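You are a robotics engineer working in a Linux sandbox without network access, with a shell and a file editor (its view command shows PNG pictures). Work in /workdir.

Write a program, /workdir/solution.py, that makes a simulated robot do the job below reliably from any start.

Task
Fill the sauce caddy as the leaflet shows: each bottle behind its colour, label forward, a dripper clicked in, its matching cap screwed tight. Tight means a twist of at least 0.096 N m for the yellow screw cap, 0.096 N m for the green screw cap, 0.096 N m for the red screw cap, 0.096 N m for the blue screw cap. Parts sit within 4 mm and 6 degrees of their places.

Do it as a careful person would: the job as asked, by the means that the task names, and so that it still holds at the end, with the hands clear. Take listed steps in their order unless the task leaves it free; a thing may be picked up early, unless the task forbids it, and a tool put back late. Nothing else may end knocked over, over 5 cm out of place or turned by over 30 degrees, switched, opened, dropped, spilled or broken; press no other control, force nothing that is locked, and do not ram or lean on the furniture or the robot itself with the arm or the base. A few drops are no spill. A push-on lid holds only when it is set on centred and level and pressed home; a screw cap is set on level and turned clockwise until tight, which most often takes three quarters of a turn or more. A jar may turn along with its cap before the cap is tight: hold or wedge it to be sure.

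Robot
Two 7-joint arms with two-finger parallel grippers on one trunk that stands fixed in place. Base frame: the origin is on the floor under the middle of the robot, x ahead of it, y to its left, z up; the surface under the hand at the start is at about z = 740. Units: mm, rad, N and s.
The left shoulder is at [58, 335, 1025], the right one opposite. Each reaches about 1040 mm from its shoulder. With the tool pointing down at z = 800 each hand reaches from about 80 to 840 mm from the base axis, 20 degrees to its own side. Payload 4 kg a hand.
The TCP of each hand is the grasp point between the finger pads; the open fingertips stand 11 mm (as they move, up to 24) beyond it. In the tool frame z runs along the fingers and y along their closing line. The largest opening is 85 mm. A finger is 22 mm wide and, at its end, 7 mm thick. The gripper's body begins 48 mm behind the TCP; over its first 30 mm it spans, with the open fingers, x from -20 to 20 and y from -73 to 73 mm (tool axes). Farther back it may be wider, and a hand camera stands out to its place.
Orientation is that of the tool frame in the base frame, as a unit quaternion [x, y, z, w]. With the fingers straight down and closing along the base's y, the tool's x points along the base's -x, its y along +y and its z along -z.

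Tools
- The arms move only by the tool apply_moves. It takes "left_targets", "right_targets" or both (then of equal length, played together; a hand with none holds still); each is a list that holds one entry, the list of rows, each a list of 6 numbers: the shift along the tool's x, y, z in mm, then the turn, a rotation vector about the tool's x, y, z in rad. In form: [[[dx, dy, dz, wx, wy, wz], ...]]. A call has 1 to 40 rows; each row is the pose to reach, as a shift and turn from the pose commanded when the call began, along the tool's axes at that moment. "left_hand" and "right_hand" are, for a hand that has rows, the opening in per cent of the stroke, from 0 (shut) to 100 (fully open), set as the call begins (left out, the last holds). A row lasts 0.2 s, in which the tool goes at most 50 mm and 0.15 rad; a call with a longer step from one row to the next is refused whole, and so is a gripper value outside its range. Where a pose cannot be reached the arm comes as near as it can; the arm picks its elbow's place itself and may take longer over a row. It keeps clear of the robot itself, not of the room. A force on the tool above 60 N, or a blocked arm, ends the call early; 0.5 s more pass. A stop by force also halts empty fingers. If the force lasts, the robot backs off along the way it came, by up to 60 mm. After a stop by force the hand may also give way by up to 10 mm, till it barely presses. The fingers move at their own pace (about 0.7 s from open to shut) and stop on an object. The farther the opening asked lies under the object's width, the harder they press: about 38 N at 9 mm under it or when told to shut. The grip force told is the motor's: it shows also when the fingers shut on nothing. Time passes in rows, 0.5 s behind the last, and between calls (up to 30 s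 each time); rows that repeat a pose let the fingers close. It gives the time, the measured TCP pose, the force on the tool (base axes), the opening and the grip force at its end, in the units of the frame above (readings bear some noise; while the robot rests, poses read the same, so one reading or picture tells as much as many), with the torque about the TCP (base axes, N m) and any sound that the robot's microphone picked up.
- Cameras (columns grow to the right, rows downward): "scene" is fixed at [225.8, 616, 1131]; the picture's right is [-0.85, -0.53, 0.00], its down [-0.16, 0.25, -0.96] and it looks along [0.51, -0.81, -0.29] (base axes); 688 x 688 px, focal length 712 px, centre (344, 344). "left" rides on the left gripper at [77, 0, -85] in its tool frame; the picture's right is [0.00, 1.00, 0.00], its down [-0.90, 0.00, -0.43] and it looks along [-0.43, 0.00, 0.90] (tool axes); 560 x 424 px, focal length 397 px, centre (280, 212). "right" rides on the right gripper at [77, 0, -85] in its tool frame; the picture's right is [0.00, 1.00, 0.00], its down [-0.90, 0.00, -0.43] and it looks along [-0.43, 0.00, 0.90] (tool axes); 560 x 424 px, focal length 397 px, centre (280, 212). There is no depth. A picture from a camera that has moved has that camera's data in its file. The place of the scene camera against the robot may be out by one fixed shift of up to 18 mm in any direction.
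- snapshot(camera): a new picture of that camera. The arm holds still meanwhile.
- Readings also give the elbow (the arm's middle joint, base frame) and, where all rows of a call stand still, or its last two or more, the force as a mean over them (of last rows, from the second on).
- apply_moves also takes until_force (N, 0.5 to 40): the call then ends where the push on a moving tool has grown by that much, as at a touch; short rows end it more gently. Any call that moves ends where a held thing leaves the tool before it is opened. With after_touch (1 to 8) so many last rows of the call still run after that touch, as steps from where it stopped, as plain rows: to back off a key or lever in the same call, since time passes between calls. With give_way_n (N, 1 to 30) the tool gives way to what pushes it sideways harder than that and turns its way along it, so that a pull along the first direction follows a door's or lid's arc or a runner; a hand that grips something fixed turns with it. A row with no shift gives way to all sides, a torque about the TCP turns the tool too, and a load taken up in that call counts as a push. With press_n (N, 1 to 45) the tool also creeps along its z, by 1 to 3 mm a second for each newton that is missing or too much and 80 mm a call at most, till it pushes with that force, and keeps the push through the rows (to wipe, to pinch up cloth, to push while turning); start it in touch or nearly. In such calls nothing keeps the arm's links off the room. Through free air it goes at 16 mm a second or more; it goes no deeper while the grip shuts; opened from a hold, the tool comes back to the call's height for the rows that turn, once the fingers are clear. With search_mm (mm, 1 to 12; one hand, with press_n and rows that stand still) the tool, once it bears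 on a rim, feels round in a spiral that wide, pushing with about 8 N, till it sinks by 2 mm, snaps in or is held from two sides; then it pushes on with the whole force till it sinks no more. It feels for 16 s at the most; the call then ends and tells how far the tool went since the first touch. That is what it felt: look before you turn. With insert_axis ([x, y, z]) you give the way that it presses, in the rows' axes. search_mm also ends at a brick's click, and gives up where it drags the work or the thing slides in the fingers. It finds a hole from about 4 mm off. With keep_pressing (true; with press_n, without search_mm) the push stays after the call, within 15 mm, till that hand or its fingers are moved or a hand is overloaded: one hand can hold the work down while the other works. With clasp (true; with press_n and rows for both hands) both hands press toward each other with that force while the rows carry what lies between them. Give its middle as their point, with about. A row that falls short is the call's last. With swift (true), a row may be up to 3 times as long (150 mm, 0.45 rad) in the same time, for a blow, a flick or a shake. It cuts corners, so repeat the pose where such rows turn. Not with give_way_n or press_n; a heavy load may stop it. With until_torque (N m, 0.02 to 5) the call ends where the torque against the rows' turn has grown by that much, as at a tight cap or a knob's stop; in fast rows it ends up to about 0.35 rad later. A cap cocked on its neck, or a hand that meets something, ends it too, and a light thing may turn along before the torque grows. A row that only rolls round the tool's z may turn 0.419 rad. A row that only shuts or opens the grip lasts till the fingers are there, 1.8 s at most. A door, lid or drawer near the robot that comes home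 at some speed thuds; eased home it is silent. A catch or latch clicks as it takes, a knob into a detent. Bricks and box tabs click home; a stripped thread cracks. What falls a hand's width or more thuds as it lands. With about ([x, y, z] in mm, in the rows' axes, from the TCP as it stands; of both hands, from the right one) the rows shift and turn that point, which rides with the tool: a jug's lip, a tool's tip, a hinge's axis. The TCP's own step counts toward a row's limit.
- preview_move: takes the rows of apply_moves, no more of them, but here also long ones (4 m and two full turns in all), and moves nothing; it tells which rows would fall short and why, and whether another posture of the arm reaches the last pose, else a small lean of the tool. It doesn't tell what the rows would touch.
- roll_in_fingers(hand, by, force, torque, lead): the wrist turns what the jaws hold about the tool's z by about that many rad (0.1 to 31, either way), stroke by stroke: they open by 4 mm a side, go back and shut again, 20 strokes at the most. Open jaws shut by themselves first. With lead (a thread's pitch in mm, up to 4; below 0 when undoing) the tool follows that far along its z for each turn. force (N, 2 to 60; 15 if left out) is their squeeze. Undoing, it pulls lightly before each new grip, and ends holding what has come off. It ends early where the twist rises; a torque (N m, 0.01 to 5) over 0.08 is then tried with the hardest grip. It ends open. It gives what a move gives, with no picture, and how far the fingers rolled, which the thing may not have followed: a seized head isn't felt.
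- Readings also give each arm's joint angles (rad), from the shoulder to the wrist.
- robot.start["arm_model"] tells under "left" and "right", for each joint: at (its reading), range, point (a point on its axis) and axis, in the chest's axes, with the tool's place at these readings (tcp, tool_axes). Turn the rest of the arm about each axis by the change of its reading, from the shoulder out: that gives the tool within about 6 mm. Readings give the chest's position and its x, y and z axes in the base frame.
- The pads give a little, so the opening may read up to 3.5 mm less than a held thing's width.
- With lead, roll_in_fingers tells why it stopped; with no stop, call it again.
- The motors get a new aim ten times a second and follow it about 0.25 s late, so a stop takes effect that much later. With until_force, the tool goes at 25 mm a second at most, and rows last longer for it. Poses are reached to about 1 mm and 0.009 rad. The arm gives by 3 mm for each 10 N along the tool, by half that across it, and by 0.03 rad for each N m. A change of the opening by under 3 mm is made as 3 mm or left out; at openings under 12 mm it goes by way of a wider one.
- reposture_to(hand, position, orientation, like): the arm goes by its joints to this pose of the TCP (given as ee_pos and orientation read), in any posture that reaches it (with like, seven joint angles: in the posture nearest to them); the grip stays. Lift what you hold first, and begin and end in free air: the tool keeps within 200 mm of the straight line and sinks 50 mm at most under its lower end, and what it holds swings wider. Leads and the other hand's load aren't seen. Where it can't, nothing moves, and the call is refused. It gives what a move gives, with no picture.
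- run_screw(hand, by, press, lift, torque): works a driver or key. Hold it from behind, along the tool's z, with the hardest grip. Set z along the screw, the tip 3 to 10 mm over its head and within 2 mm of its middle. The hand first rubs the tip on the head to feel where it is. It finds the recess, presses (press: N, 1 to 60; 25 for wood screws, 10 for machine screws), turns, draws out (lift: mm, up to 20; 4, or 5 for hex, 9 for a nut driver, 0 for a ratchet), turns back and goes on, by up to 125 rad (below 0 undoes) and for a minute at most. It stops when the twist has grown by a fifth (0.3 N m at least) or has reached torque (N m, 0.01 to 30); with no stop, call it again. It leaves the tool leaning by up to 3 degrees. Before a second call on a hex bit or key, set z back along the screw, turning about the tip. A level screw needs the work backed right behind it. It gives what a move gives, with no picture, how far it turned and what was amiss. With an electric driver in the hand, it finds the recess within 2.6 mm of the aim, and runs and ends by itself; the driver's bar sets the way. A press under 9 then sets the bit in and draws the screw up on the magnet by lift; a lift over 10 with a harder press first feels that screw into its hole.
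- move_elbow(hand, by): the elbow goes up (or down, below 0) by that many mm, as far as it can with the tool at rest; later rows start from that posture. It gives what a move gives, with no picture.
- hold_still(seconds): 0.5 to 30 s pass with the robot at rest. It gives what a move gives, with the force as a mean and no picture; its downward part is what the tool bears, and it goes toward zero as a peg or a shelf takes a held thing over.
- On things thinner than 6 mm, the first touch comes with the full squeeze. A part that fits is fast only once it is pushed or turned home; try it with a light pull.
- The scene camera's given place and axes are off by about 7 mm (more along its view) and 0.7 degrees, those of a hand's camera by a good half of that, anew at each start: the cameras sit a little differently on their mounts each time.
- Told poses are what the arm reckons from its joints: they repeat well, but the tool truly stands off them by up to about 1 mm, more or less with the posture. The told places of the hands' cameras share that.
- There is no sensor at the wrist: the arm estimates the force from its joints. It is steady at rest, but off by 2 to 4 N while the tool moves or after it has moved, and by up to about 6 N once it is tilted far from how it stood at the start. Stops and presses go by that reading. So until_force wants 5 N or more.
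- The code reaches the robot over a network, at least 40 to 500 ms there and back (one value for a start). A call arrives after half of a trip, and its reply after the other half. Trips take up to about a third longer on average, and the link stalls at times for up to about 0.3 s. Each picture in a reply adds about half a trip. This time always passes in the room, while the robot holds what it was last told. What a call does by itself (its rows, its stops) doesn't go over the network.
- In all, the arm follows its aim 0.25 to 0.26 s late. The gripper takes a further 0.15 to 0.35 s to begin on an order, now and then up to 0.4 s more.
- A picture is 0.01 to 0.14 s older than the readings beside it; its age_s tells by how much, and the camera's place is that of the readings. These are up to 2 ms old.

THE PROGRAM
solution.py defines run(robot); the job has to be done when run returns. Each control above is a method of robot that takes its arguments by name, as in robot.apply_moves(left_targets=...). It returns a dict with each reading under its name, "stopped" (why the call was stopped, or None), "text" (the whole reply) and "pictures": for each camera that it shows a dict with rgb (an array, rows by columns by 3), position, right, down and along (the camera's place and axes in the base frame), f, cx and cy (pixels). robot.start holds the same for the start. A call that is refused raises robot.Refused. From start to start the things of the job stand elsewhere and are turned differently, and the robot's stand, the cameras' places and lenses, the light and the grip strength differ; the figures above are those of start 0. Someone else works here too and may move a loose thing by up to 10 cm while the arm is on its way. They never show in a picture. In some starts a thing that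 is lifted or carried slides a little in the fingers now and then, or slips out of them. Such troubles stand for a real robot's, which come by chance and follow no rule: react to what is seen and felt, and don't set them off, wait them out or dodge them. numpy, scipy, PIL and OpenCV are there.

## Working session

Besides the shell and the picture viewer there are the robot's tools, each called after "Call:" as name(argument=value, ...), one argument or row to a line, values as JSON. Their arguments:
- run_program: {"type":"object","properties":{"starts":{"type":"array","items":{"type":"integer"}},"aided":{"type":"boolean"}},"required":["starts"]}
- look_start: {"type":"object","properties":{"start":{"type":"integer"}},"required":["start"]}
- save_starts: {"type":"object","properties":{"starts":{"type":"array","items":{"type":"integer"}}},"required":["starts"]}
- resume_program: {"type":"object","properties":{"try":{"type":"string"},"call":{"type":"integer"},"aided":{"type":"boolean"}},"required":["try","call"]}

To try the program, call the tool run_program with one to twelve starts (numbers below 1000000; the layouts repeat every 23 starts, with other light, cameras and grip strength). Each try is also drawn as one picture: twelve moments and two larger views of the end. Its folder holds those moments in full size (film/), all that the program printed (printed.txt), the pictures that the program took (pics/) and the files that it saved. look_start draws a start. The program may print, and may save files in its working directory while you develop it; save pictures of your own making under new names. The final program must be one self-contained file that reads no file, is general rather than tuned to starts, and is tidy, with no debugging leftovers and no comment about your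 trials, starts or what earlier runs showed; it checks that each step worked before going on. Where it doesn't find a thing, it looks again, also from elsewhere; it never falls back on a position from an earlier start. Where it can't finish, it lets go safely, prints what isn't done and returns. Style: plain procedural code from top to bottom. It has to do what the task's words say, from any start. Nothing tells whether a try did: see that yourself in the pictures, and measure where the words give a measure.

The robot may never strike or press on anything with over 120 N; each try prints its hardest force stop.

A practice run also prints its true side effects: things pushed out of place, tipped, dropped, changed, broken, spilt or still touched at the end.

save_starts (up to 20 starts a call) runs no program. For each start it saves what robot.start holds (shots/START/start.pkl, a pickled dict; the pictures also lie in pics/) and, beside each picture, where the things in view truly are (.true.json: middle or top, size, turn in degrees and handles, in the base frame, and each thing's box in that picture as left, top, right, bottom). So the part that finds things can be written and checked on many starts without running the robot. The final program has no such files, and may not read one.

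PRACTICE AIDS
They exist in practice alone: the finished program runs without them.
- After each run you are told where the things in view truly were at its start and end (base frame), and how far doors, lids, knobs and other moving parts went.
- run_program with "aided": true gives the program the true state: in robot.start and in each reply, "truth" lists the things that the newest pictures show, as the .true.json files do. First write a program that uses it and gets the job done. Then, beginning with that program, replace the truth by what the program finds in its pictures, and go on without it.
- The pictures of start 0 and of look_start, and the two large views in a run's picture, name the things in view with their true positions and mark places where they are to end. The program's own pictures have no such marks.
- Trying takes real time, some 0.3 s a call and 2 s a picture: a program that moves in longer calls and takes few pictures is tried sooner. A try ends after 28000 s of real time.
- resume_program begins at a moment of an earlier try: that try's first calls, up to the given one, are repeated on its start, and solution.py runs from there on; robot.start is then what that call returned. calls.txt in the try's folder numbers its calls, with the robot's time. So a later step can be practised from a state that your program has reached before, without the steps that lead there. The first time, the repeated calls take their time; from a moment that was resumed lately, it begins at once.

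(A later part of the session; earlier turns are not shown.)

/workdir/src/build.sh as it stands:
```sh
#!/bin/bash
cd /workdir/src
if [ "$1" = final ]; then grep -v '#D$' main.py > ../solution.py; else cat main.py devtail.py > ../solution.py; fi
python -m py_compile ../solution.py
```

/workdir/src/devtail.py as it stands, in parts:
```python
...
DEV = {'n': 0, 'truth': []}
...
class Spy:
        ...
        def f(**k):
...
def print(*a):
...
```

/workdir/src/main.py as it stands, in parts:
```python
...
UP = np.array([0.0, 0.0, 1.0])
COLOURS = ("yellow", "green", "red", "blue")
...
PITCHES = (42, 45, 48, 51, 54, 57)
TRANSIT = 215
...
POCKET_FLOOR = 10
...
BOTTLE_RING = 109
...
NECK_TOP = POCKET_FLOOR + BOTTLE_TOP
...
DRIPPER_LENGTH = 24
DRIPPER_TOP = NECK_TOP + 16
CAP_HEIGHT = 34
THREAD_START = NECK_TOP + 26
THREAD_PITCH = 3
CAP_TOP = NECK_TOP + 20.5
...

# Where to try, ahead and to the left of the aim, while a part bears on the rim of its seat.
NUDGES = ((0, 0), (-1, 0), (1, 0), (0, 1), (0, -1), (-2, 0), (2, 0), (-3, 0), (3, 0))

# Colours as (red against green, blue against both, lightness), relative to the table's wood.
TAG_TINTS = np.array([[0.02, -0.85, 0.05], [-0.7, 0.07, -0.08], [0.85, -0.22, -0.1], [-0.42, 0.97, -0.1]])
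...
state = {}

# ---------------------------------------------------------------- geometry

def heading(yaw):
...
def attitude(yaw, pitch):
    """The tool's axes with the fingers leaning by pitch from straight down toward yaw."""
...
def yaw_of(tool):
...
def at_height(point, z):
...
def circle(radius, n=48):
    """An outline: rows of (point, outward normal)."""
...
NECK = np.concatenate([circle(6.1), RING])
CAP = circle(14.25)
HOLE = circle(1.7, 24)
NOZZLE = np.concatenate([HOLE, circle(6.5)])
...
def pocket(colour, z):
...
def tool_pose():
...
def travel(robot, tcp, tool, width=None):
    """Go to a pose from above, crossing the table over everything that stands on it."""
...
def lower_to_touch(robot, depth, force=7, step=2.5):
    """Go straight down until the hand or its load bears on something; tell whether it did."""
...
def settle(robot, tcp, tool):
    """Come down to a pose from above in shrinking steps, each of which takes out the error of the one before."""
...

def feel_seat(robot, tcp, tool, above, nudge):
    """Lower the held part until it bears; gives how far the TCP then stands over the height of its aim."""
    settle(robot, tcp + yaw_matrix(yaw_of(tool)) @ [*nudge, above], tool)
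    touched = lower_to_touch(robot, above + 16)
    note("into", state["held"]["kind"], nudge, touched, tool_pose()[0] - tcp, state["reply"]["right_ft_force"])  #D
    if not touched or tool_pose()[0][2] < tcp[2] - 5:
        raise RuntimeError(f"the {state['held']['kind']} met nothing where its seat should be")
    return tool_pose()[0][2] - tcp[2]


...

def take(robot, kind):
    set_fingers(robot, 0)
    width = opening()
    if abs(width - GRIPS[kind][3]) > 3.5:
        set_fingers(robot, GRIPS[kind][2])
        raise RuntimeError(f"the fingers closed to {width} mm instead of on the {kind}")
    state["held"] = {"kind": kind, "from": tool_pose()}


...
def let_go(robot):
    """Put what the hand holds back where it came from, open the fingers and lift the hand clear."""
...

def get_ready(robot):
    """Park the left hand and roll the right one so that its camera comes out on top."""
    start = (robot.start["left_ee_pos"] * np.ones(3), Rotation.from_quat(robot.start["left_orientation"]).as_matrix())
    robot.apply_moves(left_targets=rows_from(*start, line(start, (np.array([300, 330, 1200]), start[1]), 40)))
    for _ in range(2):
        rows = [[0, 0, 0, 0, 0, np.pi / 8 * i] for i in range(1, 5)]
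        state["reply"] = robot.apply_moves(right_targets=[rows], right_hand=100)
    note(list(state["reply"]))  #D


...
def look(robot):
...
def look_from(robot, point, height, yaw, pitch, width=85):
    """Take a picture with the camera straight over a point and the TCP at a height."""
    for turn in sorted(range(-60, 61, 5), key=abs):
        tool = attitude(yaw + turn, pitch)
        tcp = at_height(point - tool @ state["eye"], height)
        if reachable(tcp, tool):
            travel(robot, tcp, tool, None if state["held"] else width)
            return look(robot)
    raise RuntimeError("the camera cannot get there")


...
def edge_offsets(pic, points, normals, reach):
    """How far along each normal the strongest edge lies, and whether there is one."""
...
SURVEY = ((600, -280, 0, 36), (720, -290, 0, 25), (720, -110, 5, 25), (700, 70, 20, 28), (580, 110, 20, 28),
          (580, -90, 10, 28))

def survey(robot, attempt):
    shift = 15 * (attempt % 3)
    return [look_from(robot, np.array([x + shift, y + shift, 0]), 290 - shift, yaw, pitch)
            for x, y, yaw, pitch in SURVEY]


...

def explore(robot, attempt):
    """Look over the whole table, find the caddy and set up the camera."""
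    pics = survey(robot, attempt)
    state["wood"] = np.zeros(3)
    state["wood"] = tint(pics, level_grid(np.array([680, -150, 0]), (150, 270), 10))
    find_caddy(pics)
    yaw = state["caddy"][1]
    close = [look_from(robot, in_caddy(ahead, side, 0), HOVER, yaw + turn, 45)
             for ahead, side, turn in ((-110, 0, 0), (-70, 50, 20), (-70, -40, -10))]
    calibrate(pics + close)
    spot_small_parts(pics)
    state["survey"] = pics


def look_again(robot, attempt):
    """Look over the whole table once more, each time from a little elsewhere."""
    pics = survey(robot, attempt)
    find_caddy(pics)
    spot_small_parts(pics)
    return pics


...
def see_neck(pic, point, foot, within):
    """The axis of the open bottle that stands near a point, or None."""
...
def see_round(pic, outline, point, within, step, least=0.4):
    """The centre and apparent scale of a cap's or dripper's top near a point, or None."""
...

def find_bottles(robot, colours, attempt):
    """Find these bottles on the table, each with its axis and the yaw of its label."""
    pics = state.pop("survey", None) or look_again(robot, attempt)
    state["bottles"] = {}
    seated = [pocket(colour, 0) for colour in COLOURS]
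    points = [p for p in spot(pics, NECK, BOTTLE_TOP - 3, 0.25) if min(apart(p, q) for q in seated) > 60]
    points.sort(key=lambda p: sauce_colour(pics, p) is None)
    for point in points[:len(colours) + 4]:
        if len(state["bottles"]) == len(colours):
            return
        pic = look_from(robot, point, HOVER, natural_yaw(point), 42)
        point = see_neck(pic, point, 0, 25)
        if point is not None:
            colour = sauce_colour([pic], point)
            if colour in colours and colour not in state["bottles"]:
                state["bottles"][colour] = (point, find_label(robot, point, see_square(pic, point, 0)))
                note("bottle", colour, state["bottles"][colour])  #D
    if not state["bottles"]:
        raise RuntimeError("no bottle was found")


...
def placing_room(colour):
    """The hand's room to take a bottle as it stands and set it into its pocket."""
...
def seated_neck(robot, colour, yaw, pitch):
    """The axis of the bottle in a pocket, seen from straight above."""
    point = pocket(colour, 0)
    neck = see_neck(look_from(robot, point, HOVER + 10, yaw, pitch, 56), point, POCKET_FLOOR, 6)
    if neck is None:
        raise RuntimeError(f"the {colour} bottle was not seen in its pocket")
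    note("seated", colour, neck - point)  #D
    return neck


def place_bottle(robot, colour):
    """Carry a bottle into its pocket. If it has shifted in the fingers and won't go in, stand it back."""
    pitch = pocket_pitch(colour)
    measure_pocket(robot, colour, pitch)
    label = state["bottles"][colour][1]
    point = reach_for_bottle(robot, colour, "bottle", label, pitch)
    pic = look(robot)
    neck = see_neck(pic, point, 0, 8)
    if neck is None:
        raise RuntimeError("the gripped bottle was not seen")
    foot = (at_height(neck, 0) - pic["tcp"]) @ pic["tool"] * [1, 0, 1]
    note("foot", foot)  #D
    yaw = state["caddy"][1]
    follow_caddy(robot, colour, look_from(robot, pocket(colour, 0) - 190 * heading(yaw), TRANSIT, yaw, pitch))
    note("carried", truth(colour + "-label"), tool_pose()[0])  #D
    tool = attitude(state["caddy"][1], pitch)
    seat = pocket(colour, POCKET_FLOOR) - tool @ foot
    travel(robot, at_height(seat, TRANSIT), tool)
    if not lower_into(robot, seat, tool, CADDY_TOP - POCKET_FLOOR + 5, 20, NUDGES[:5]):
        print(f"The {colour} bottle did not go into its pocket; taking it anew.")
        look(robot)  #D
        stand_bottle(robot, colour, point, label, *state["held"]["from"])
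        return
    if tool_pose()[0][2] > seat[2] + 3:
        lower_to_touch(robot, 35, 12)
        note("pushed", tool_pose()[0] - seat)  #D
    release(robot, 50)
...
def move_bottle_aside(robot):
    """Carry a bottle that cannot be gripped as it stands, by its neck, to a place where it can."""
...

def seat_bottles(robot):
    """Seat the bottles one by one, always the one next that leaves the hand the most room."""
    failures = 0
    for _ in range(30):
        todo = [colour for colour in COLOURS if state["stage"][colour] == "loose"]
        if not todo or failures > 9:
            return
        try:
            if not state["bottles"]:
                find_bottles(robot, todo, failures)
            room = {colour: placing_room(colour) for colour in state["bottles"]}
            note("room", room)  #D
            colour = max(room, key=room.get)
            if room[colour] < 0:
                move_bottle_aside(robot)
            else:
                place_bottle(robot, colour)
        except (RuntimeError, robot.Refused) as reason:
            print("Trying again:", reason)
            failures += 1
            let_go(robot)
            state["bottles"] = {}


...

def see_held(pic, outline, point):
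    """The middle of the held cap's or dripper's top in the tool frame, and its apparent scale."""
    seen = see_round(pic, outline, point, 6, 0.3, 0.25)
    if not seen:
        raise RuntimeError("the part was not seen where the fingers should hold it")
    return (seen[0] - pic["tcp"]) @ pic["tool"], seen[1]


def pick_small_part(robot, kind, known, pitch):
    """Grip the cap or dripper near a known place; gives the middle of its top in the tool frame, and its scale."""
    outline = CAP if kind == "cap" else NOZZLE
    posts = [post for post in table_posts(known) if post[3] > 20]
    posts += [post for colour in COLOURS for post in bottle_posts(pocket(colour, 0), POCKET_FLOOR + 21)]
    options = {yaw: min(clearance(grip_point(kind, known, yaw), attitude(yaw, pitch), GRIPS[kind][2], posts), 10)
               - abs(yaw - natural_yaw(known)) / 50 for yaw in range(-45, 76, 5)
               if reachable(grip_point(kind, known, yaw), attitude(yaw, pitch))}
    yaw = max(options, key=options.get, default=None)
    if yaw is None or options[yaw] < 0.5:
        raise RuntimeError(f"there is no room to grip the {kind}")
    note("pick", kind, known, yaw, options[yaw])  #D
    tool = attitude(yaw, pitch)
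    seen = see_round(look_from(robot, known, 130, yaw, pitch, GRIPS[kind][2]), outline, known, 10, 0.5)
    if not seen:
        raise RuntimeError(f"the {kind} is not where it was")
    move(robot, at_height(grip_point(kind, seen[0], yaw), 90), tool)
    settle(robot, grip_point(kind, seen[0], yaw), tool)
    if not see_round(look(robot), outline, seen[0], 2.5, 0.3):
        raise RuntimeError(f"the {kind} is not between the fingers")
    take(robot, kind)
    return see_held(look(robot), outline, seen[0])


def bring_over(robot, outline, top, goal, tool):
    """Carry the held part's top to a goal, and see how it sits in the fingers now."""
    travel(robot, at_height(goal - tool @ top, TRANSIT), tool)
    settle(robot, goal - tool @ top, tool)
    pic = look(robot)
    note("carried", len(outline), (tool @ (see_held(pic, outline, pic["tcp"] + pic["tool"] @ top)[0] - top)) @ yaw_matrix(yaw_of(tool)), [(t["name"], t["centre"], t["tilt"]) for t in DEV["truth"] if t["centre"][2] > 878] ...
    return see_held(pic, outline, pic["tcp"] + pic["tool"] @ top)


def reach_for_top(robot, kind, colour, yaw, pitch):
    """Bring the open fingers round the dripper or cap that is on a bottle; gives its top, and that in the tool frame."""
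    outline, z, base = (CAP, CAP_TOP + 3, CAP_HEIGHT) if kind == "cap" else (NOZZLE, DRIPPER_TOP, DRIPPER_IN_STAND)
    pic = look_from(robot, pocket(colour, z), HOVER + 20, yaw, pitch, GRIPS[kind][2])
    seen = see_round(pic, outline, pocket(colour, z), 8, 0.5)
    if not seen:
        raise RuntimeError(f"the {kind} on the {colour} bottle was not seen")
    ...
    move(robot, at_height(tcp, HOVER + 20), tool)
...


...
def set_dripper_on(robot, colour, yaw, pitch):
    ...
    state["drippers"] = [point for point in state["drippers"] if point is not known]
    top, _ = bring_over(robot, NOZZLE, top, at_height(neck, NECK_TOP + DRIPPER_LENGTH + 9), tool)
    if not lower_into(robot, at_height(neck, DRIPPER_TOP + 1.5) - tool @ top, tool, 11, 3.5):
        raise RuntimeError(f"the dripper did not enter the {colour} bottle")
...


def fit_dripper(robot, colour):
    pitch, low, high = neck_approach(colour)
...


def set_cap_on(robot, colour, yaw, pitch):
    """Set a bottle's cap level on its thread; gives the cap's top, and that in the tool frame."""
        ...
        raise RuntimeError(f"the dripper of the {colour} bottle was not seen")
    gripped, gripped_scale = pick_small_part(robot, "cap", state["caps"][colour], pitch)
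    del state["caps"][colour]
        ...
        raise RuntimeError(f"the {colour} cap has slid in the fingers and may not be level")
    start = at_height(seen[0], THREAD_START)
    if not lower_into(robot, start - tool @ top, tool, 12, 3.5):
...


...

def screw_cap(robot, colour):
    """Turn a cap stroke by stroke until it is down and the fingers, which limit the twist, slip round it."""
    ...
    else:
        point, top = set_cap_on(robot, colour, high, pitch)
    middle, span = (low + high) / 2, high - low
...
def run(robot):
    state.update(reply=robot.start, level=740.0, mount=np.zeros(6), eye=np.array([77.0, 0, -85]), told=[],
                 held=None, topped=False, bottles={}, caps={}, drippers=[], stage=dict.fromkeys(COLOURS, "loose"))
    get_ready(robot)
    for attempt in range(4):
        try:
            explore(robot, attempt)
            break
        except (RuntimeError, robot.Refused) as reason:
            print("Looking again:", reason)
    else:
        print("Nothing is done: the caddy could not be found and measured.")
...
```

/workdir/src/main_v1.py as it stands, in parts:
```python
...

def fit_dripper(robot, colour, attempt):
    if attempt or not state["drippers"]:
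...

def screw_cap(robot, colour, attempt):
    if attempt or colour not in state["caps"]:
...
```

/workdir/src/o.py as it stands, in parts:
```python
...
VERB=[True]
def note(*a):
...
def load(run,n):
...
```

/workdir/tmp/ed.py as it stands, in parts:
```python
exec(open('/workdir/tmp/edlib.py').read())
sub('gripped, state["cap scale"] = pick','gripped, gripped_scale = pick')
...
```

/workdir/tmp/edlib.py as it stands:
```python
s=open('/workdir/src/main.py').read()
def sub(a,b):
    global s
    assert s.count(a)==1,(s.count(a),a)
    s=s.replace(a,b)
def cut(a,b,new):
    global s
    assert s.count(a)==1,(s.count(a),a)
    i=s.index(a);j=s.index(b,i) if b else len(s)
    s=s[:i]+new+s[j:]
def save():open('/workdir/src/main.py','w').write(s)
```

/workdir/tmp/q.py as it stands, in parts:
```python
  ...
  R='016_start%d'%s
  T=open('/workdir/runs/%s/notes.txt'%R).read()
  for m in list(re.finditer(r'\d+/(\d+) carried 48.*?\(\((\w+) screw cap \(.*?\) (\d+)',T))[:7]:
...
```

```bash
cd /workdir; cp src/main.py src/main_v2.py; python - <<'E'
exec(open('/workdir/tmp/edlib.py').read())
sub('''    """Take a picture with the camera straight over a point and the TCP at a height."""
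    for turn in sorted(range(-60, 61, 5), key=abs):
        tool = attitude(yaw + turn, pitch)
        tcp = at_height(point - tool @ state["eye"], height)
''','''    """Take a picture with the TCP at a height and the camera over a point, or as far behind it as its lean asks."""
    height += 8 * (state["failures"] % 3)
    for turn in sorted(range(-60, 61, 5), key=abs):
        tool = attitude(yaw + turn, pitch)
        eye = tool @ state["eye"]
        behind = (height + eye[2] - point[2]) * np.tan(np.radians(max(pitch - PITCHES[0], 0)))
        tcp = at_height(point - eye - behind * heading(yaw + turn), height)
''')
sub('''def survey(robot, attempt):
    shift = 15 * (attempt % 3)
    return [look_from(robot, np.array([x + shift, y + shift, 0]), 290 - shift, yaw, pitch)
            for x, y, yaw, pitch in SURVEY]
''','''def survey(robot):
    """Pictures of the whole table, taken from a little elsewhere after each failure."""
    shift = 15 * (state["failures"] % 3)
    return [look_from(robot, np.array([x + shift, y + shift, 0]), 290 - 1.5 * shift, yaw, pitch)
            for x, y, yaw, pitch in SURVEY]
''')
sub('def explore(robot, attempt):','def explore(robot):')
sub('''    pics = survey(robot, attempt)
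    state["wood"]''','''    pics = survey(robot)
    state["wood"]''')
sub('''def look_again(robot, attempt):
    """Look over the whole table once more, each time from a little elsewhere."""
    pics = survey(robot, attempt)
''','''def look_again(robot):
    """Look over the whole table once more for the caddy, the caps and the drippers."""
    pics = survey(robot)
''')
sub('def find_bottles(robot, colours, attempt):','def find_bottles(robot, colours):')
sub('look_again(robot, attempt)\n    state["bottles"]','look_again(robot)\n    state["bottles"]')
sub('''    point = pocket(colour, 0)
    neck = see_neck(look_from''','''    point = pocket(colour, POCKET_FLOOR + BOTTLE_RING)
    neck = see_neck(look_from''')
cut('def seat_bottles(robot):','# ------','''def seat_bottles(robot):
    """Seat the bottles one by one, always the one next that leaves the hand the most room."""
    for _ in range(30):
        todo = [colour for colour in COLOURS if state["stage"][colour] == "loose"]
        if not todo or state["failures"] > 12:
            return
        try:
            if not state["bottles"]:
                find_bottles(robot, todo)
            room = {colour: placing_room(colour) for colour in state["bottles"]}
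            note("room", room)  #D
            colour = max(room, key=room.get)
            if room[colour] < 0:
                move_bottle_aside(robot)
            else:
                place_bottle(robot, colour)
        except (RuntimeError, robot.Refused) as reason:
            recover(robot, reason)
            state["bottles"] = {}


''')
sub('''def get_ready(robot):''','''def recover(robot, reason):
    print("Trying again:", reason)
    state["failures"] += 1
    let_go(robot)


def get_ready(robot):''')
cut('def see_held(pic','def pick_small_part','''def see_held(pic, outline, point):
    """The middle of the held cap's or dripper's top in the tool frame."""
    seen = see_round(pic, outline, point, 6, 0.3, 0.25)
    if not seen:
        raise RuntimeError("the part was not seen where the fingers should hold it")
    return (seen[0] - pic["tcp"]) @ pic["tool"]


def cap_front(pic, top):
    """How much farther ahead the held cap's far edge shows than its top, given in the tool frame, implies."""
    normals = np.array([heading(yaw_of(pic["tool"]) + turn) for turn in range(-40, 41, 4)])
    return np.median(edge_offsets(pic, pic["tcp"] + pic["tool"] @ top + CAP_RADIUS * normals, normals, 3)[0])


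''')
sub('gives the middle of its top in the tool frame, and its scale."""','gives the middle of its top in the tool frame, and a picture."""')
sub('''    return see_held(look(robot), outline, seen[0])
''','''    pic = look(robot)
    return see_held(pic, outline, seen[0]), pic
''')
cut('def bring_over(','def reach_for_top','''def bring_over(robot, top, goal, tool):
    """Carry the held part's top to a goal and take a picture of how it sits in the fingers."""
    travel(robot, at_height(goal - tool @ top, TRANSIT), tool)
    settle(robot, goal - tool @ top, tool)
    pic = look(robot)
    note("carried", top, [(t["name"], t["centre"], t["tilt"]) for t in DEV["truth"] if t["centre"][2] > 878], pic["tcp"])  #D
    return pic


''')
sub('''    top, _ = bring_over(robot, NOZZLE, top, at_height(neck, NECK_TOP + DRIPPER_LENGTH + 9), tool)
''','''    pic = bring_over(robot, top, at_height(neck, NECK_TOP + DRIPPER_LENGTH + 9), tool)
    top = see_held(pic, NOZZLE, pic["tcp"] + pic["tool"] @ top)
    note("dripper top", top)  #D
''')
cut('    gripped, gripped_scale = pick','    start = at_height(seen[0], THREAD_START)','''    top, gripped = pick_small_part(robot, "cap", state["caps"][colour], pitch)
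    top[1] = 0
    del state["caps"][colour]
    carried = bring_over(robot, top, at_height(seen[0], NECK_TOP + CAP_HEIGHT + 12), tool)
    note("cap front", cap_front(carried, top), cap_front(gripped, top))  #D
    if abs(cap_front(carried, top) - cap_front(gripped, top)) > 0.6 + 0.5 * attempt:
        raise RuntimeError(f"the {colour} cap has slid in the fingers and may not be level")
''')
sub('def set_cap_on(robot, colour, yaw, pitch):','def set_cap_on(robot, colour, yaw, pitch, attempt):')
sub('set_cap_on(robot, colour, high, pitch)','set_cap_on(robot, colour, high, pitch, attempt)')
sub('def screw_cap(robot, colour):','def screw_cap(robot, colour, attempt):')
sub('def fit_dripper(robot, colour):','def fit_dripper(robot, colour, attempt):')
sub('''                look_again(robot, attempt)
            step(robot, colour)
            return
        except (RuntimeError, robot.Refused) as reason:
            print("Trying again:", reason)
            let_go(robot)
''','''                look_again(robot)
            step(robot, colour, attempt)
            return
        except (RuntimeError, robot.Refused) as reason:
            recover(robot, reason)
''')
sub('''    for attempt in range(4):
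        try:
            explore(robot, attempt)
            break
        except (RuntimeError, robot.Refused) as reason:
            print("Looking again:", reason)
''','''    for _ in range(4):
        try:
            explore(robot)
            break
        except (RuntimeError, robot.Refused) as reason:
            recover(robot, reason)
''')
sub('held=None, topped=False, bottles={}, caps={}, drippers=[], stage','failures=0, held=None, topped=False, bottles={}, caps={}, drippers=[],\n                 stage')
sub('CAP_HEIGHT = 34\n','CAP_HEIGHT = 34\nCAP_RADIUS = 14.25\n')
sub('CAP = circle(14.25)','CAP = circle(CAP_RADIUS)')
save()
E
grep -n "into dripper" runs/016_start{4,5,7,8,10,11}/notes.txt | cut -c1-110 | awk '{print $1,$4,$5,$7,$8,$9,$10}' | sed 's/runs.016_//;s/notes.txt//' | head -50;  grep -n "into bottle" runs/016_start{4,5,6,7,8,9,10,11}/notes.txt | cut -c1-110 | awk '{print $1,$4,$5,$7,$8,$9,$10}' | sed 's/runs.016_//;s/notes.txt//' | head -50
```

```text
start4/:112:208/48 (0 0) [ 0.49 -0.38 -0.29]
start4/:128:237/53 (0 0) [ 0.63 -0.02 0.06]
start4/:145:267/58 (0 0) [-0.06 0.19 -0.32] (0.100
start4/:161:297/63 (0 0) [ 0.31 0.3 -0.06]
start5/:109:199/48 (0 0) [ 0.48 -0.34 -0.31]
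start5/:125:228/53 (0 0) [-0.16 0.1 -0.54] (-1.100
start5/:140:256/58 (0 0) [-0.01 0.02 -0.18] (-1.100
start5/:158:289/63 (0 0) [ 0.56 0.19 -0.18]
start7/:109:202/48 (0 0) [ 0.66 -0.13 -0.39]
start7/:124:230/53 (0 0) [ 0.52 0.08 -0.34]
start7/:140:259/58 (0 0) [ 0.78 0.15 -0.25]
start7/:158:292/63 (0 0) [ 0.7 0.15 -0.45]
start8/:109:205/48 (0 0) [ 0.2 0.08 -0.02]
start8/:125:234/53 (0 0) [-0.18 -0.04 -0.24] (-1.200
start8/:142:264/58 (0 0) [ 0.74 -0.25 -0.06]
start8/:157:292/63 (0 0) [ 0.7 -0.07 -0.2
start10/:110:204/48 (0 0) [ 0.22 -0.02 -0.12]
start10/:128:235/53 (0 0) [-0.08 0.44 -0.31] (2.000
start10/:145:265/58 (0 0) [ 0.3 0.22 -0.
start10/:162:295/63 (0 0) [ 0.61 0.31 -0.07]
start11/:111:206/48 (0 0) [ 0.49 -0.21 -0.13]
start11/:126:234/53 (0 0) [ 0.54 0.11 -0.1
start11/:142:263/58 (0 0) [ 0.38 -0.23 -0.12]
start11/:158:292/63 (0 0) [-0.05 0.25 -0.05] (-1.500
start4/:41:70/21 (0 0) [0.45 0.09 0.11] (1.400
start4/:56:97/27 (0 0) [ 0.22 -0.13 -0.15]
start4/:71:124/33 (0 0) [-0.32 0.69 -0.1 ]
start4/:94:175/42 (0 0) [-1.3 0.45 26.42] (0.400
start4/:96:178/42 (-1 0) [-1.5 0.25 4.32] (1.500
start5/:41:67/21 (0 0) [ 0.05 0.65 -0.33]
start5/:56:92/27 (0 0) [ 0.47 0.14 -0.23]
start5/:71:119/33 (0 0) [ 0.38 -0.07 0.02]
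start5/:94:170/42 (0 0) [ 0.68 0.84 -0.22]
start6/:49:91/24 (0 0) [ 0.49 -1.19 0.13]
start6/:72:140/33 (0 0) [-0.82 0.21 -0.34] (1.600
start6/:87:167/39 (0 0) [ 0.4 -0.55 0.09]
start6/:102:194/45 (0 0) [0.91 0.45 0.33] (-0.800
start7/:41:70/21 (0 0) [ 0.1 1.07 -0.67]
start7/:56:96/27 (0 0) [ 0.04 -0.07 0.56]
start7/:79:144/36 (0 0) [ 0.21 -0.11 0.31]
start7/:94:172/42 (0 0) [0.18 0.23 0.13] (-1.500
start8/:41:70/21 (0 0) [0.56 0.48 0.07] (-1.900
start8/:56:97/27 (0 0) [ 0.19 -0.53 0.18]
start8/:71:126/33 (0 0) [0.4 0.22 0.09] (-1.300
start8/:94:175/42 (0 0) [ 0.03 0.42 -0.12]
start9/:43:68/21 (0 0) [-0.41 0.22 -0.53] (-0.800
start9/:58:95/27 (0 0) [-0.51 0.36 -0.35] (-0.400
start9/:73:122/33 (0 0) [ 0.43 0.42 -0.19]
start10/:42:69/21 (0 0) [0.52 0.07 0.45] (1.300
start10/:57:96/27 (0 0) [ 0.08 -0.41 0.13]
start10/:72:123/33 (0 0) [-0.04 0.17 0.59] (3.200
start10/:95:175/42 (0 0) [-0.49 -0.49 0.28] (1.700
start11/:41:69/21 (0 0) [ 0.23 -0.08 0.19]
start11/:56:95/27 (0 0) [0.22 0.13 0.48] (0.000
start11/:71:121/33 (0 0) [ 0.09 0.7 21.88]
start11/:73:124/33 (-1 0) [-0.21 0. 0.18] (-2.300
start11/:96:177/42 (0 0) [0.05 0.01 0.35] (-1.000
```

```bash
cd /workdir; python - <<'E'
exec(open('/workdir/tmp/edlib.py').read())
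cut('# Where to try, ahead','# Colours as','''# The spacing and number of the places to try, along a spiral, while a part bears on the rim of its seat.
NUDGES = {"bottle": (0.8, 6), "neck": (0.8, 6), "dripper": (0.9, 12), "cap": (0.45, 25)}

''')
cut('def feel_seat(','def take(','''def feel_seat(robot, tcp, tool, above):
    """Lower the held part until it bears; gives how far the TCP then stands over the height of its aim."""
    settle(robot, tcp + above * UP, tool)
    touched = lower_to_touch(robot, above + 16)
    note("into", state["held"]["kind"], touched, tool_pose()[0] - tcp, tool_pose()[0], state["reply"]["right_ft_force"])  #D
    if not touched or tool_pose()[0][2] < tcp[2] - 5:
        raise RuntimeError(f"the {state['held']['kind']} met nothing where its seat should be")
    return tool_pose()[0][2] - tcp[2]


def lower_into(robot, tcp, tool, above, slack):
    """Tell whether the held part went into its seat: to within slack of the aim, or well below the seat's rim."""
    spacing, count = NUDGES[state["held"]["kind"]]
    aims = [tcp + spacing * np.sqrt(k) * heading(yaw_of(tool) + 42.5 + 137.5 * k) for k in range(count)]
    heights = []
    for aim in aims:
        heights.append(feel_seat(robot, aim, tool, above))
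        if heights[-1] < max(slack, max(heights) - slack - 1):
            return True
    return feel_seat(robot, aims[np.argmin(heights)], tool, above) < max(heights) - slack - 1


''')
sub(', 20, NUDGES[:5]):',', 20):')
save()
E
src/build.sh; python - <<'E'
exec(open('/workdir/src/o.py').read())
import re
# offline check of the far-edge slide test on all stored cap carries
for run in ['016_start%d'%i for i in (4,5,6,7,8,10,11)]:
    out=[]
    for l in open('runs/%s/notes.txt'%run):
        if 'carried 48' in l:
            n=int(l.split()[0].split('/')[1])
            VERB[0]=False
            g=load(run,n-1);p=g['tcp']+6*heading(yaw_of(g['tool']));p[2]=34
            top=see_held(g,CAP,p);y=top[1];top[1]=0
            c=load(run,n)
            out.append('%.2f(y%.2f)'%(cap_front(c,top)-cap_front(g,top),y))
    print(run,*out)
E
```

```text
016_start4 -0.02(y0.04) -0.43(y0.01) -0.10(y0.10) -0.07(y0.11) -0.03(y0.04)
016_start5 -0.04(y0.05) -0.11(y0.13) -0.03(y0.15) -0.07(y0.10)
016_start6 0.20(y0.16) 0.33(y0.21) 0.28(y0.27) 0.27(y0.22) 0.29(y0.32) 0.23(y0.25) -0.02(y0.31) 0.07(y0.28) 0.05(y0.33)
016_start7 0.12(y-0.01) -0.16(y-0.09) 0.11(y-0.10) -2.29(y-0.12) 0.21(y-0.07)
016_start8 0.01(y0.17) -0.09(y0.12) 0.00(y0.22) -0.09(y0.20)
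016_start10 0.11(y0.20) -0.09(y0.07) 0.01(y0.05) 0.00(y0.16)
016_start11 0.12(y0.01) -0.07(y0.05) -1.00(y0.05) 0.01(y0.02) -0.01(y0.07)
```

```bash
cd /workdir; python - <<'E'
exec(open('/workdir/tmp/edlib.py').read())
sub('    top[1] = 0\n','')
save()
E
src/build.sh
```

```text
(no output)
```

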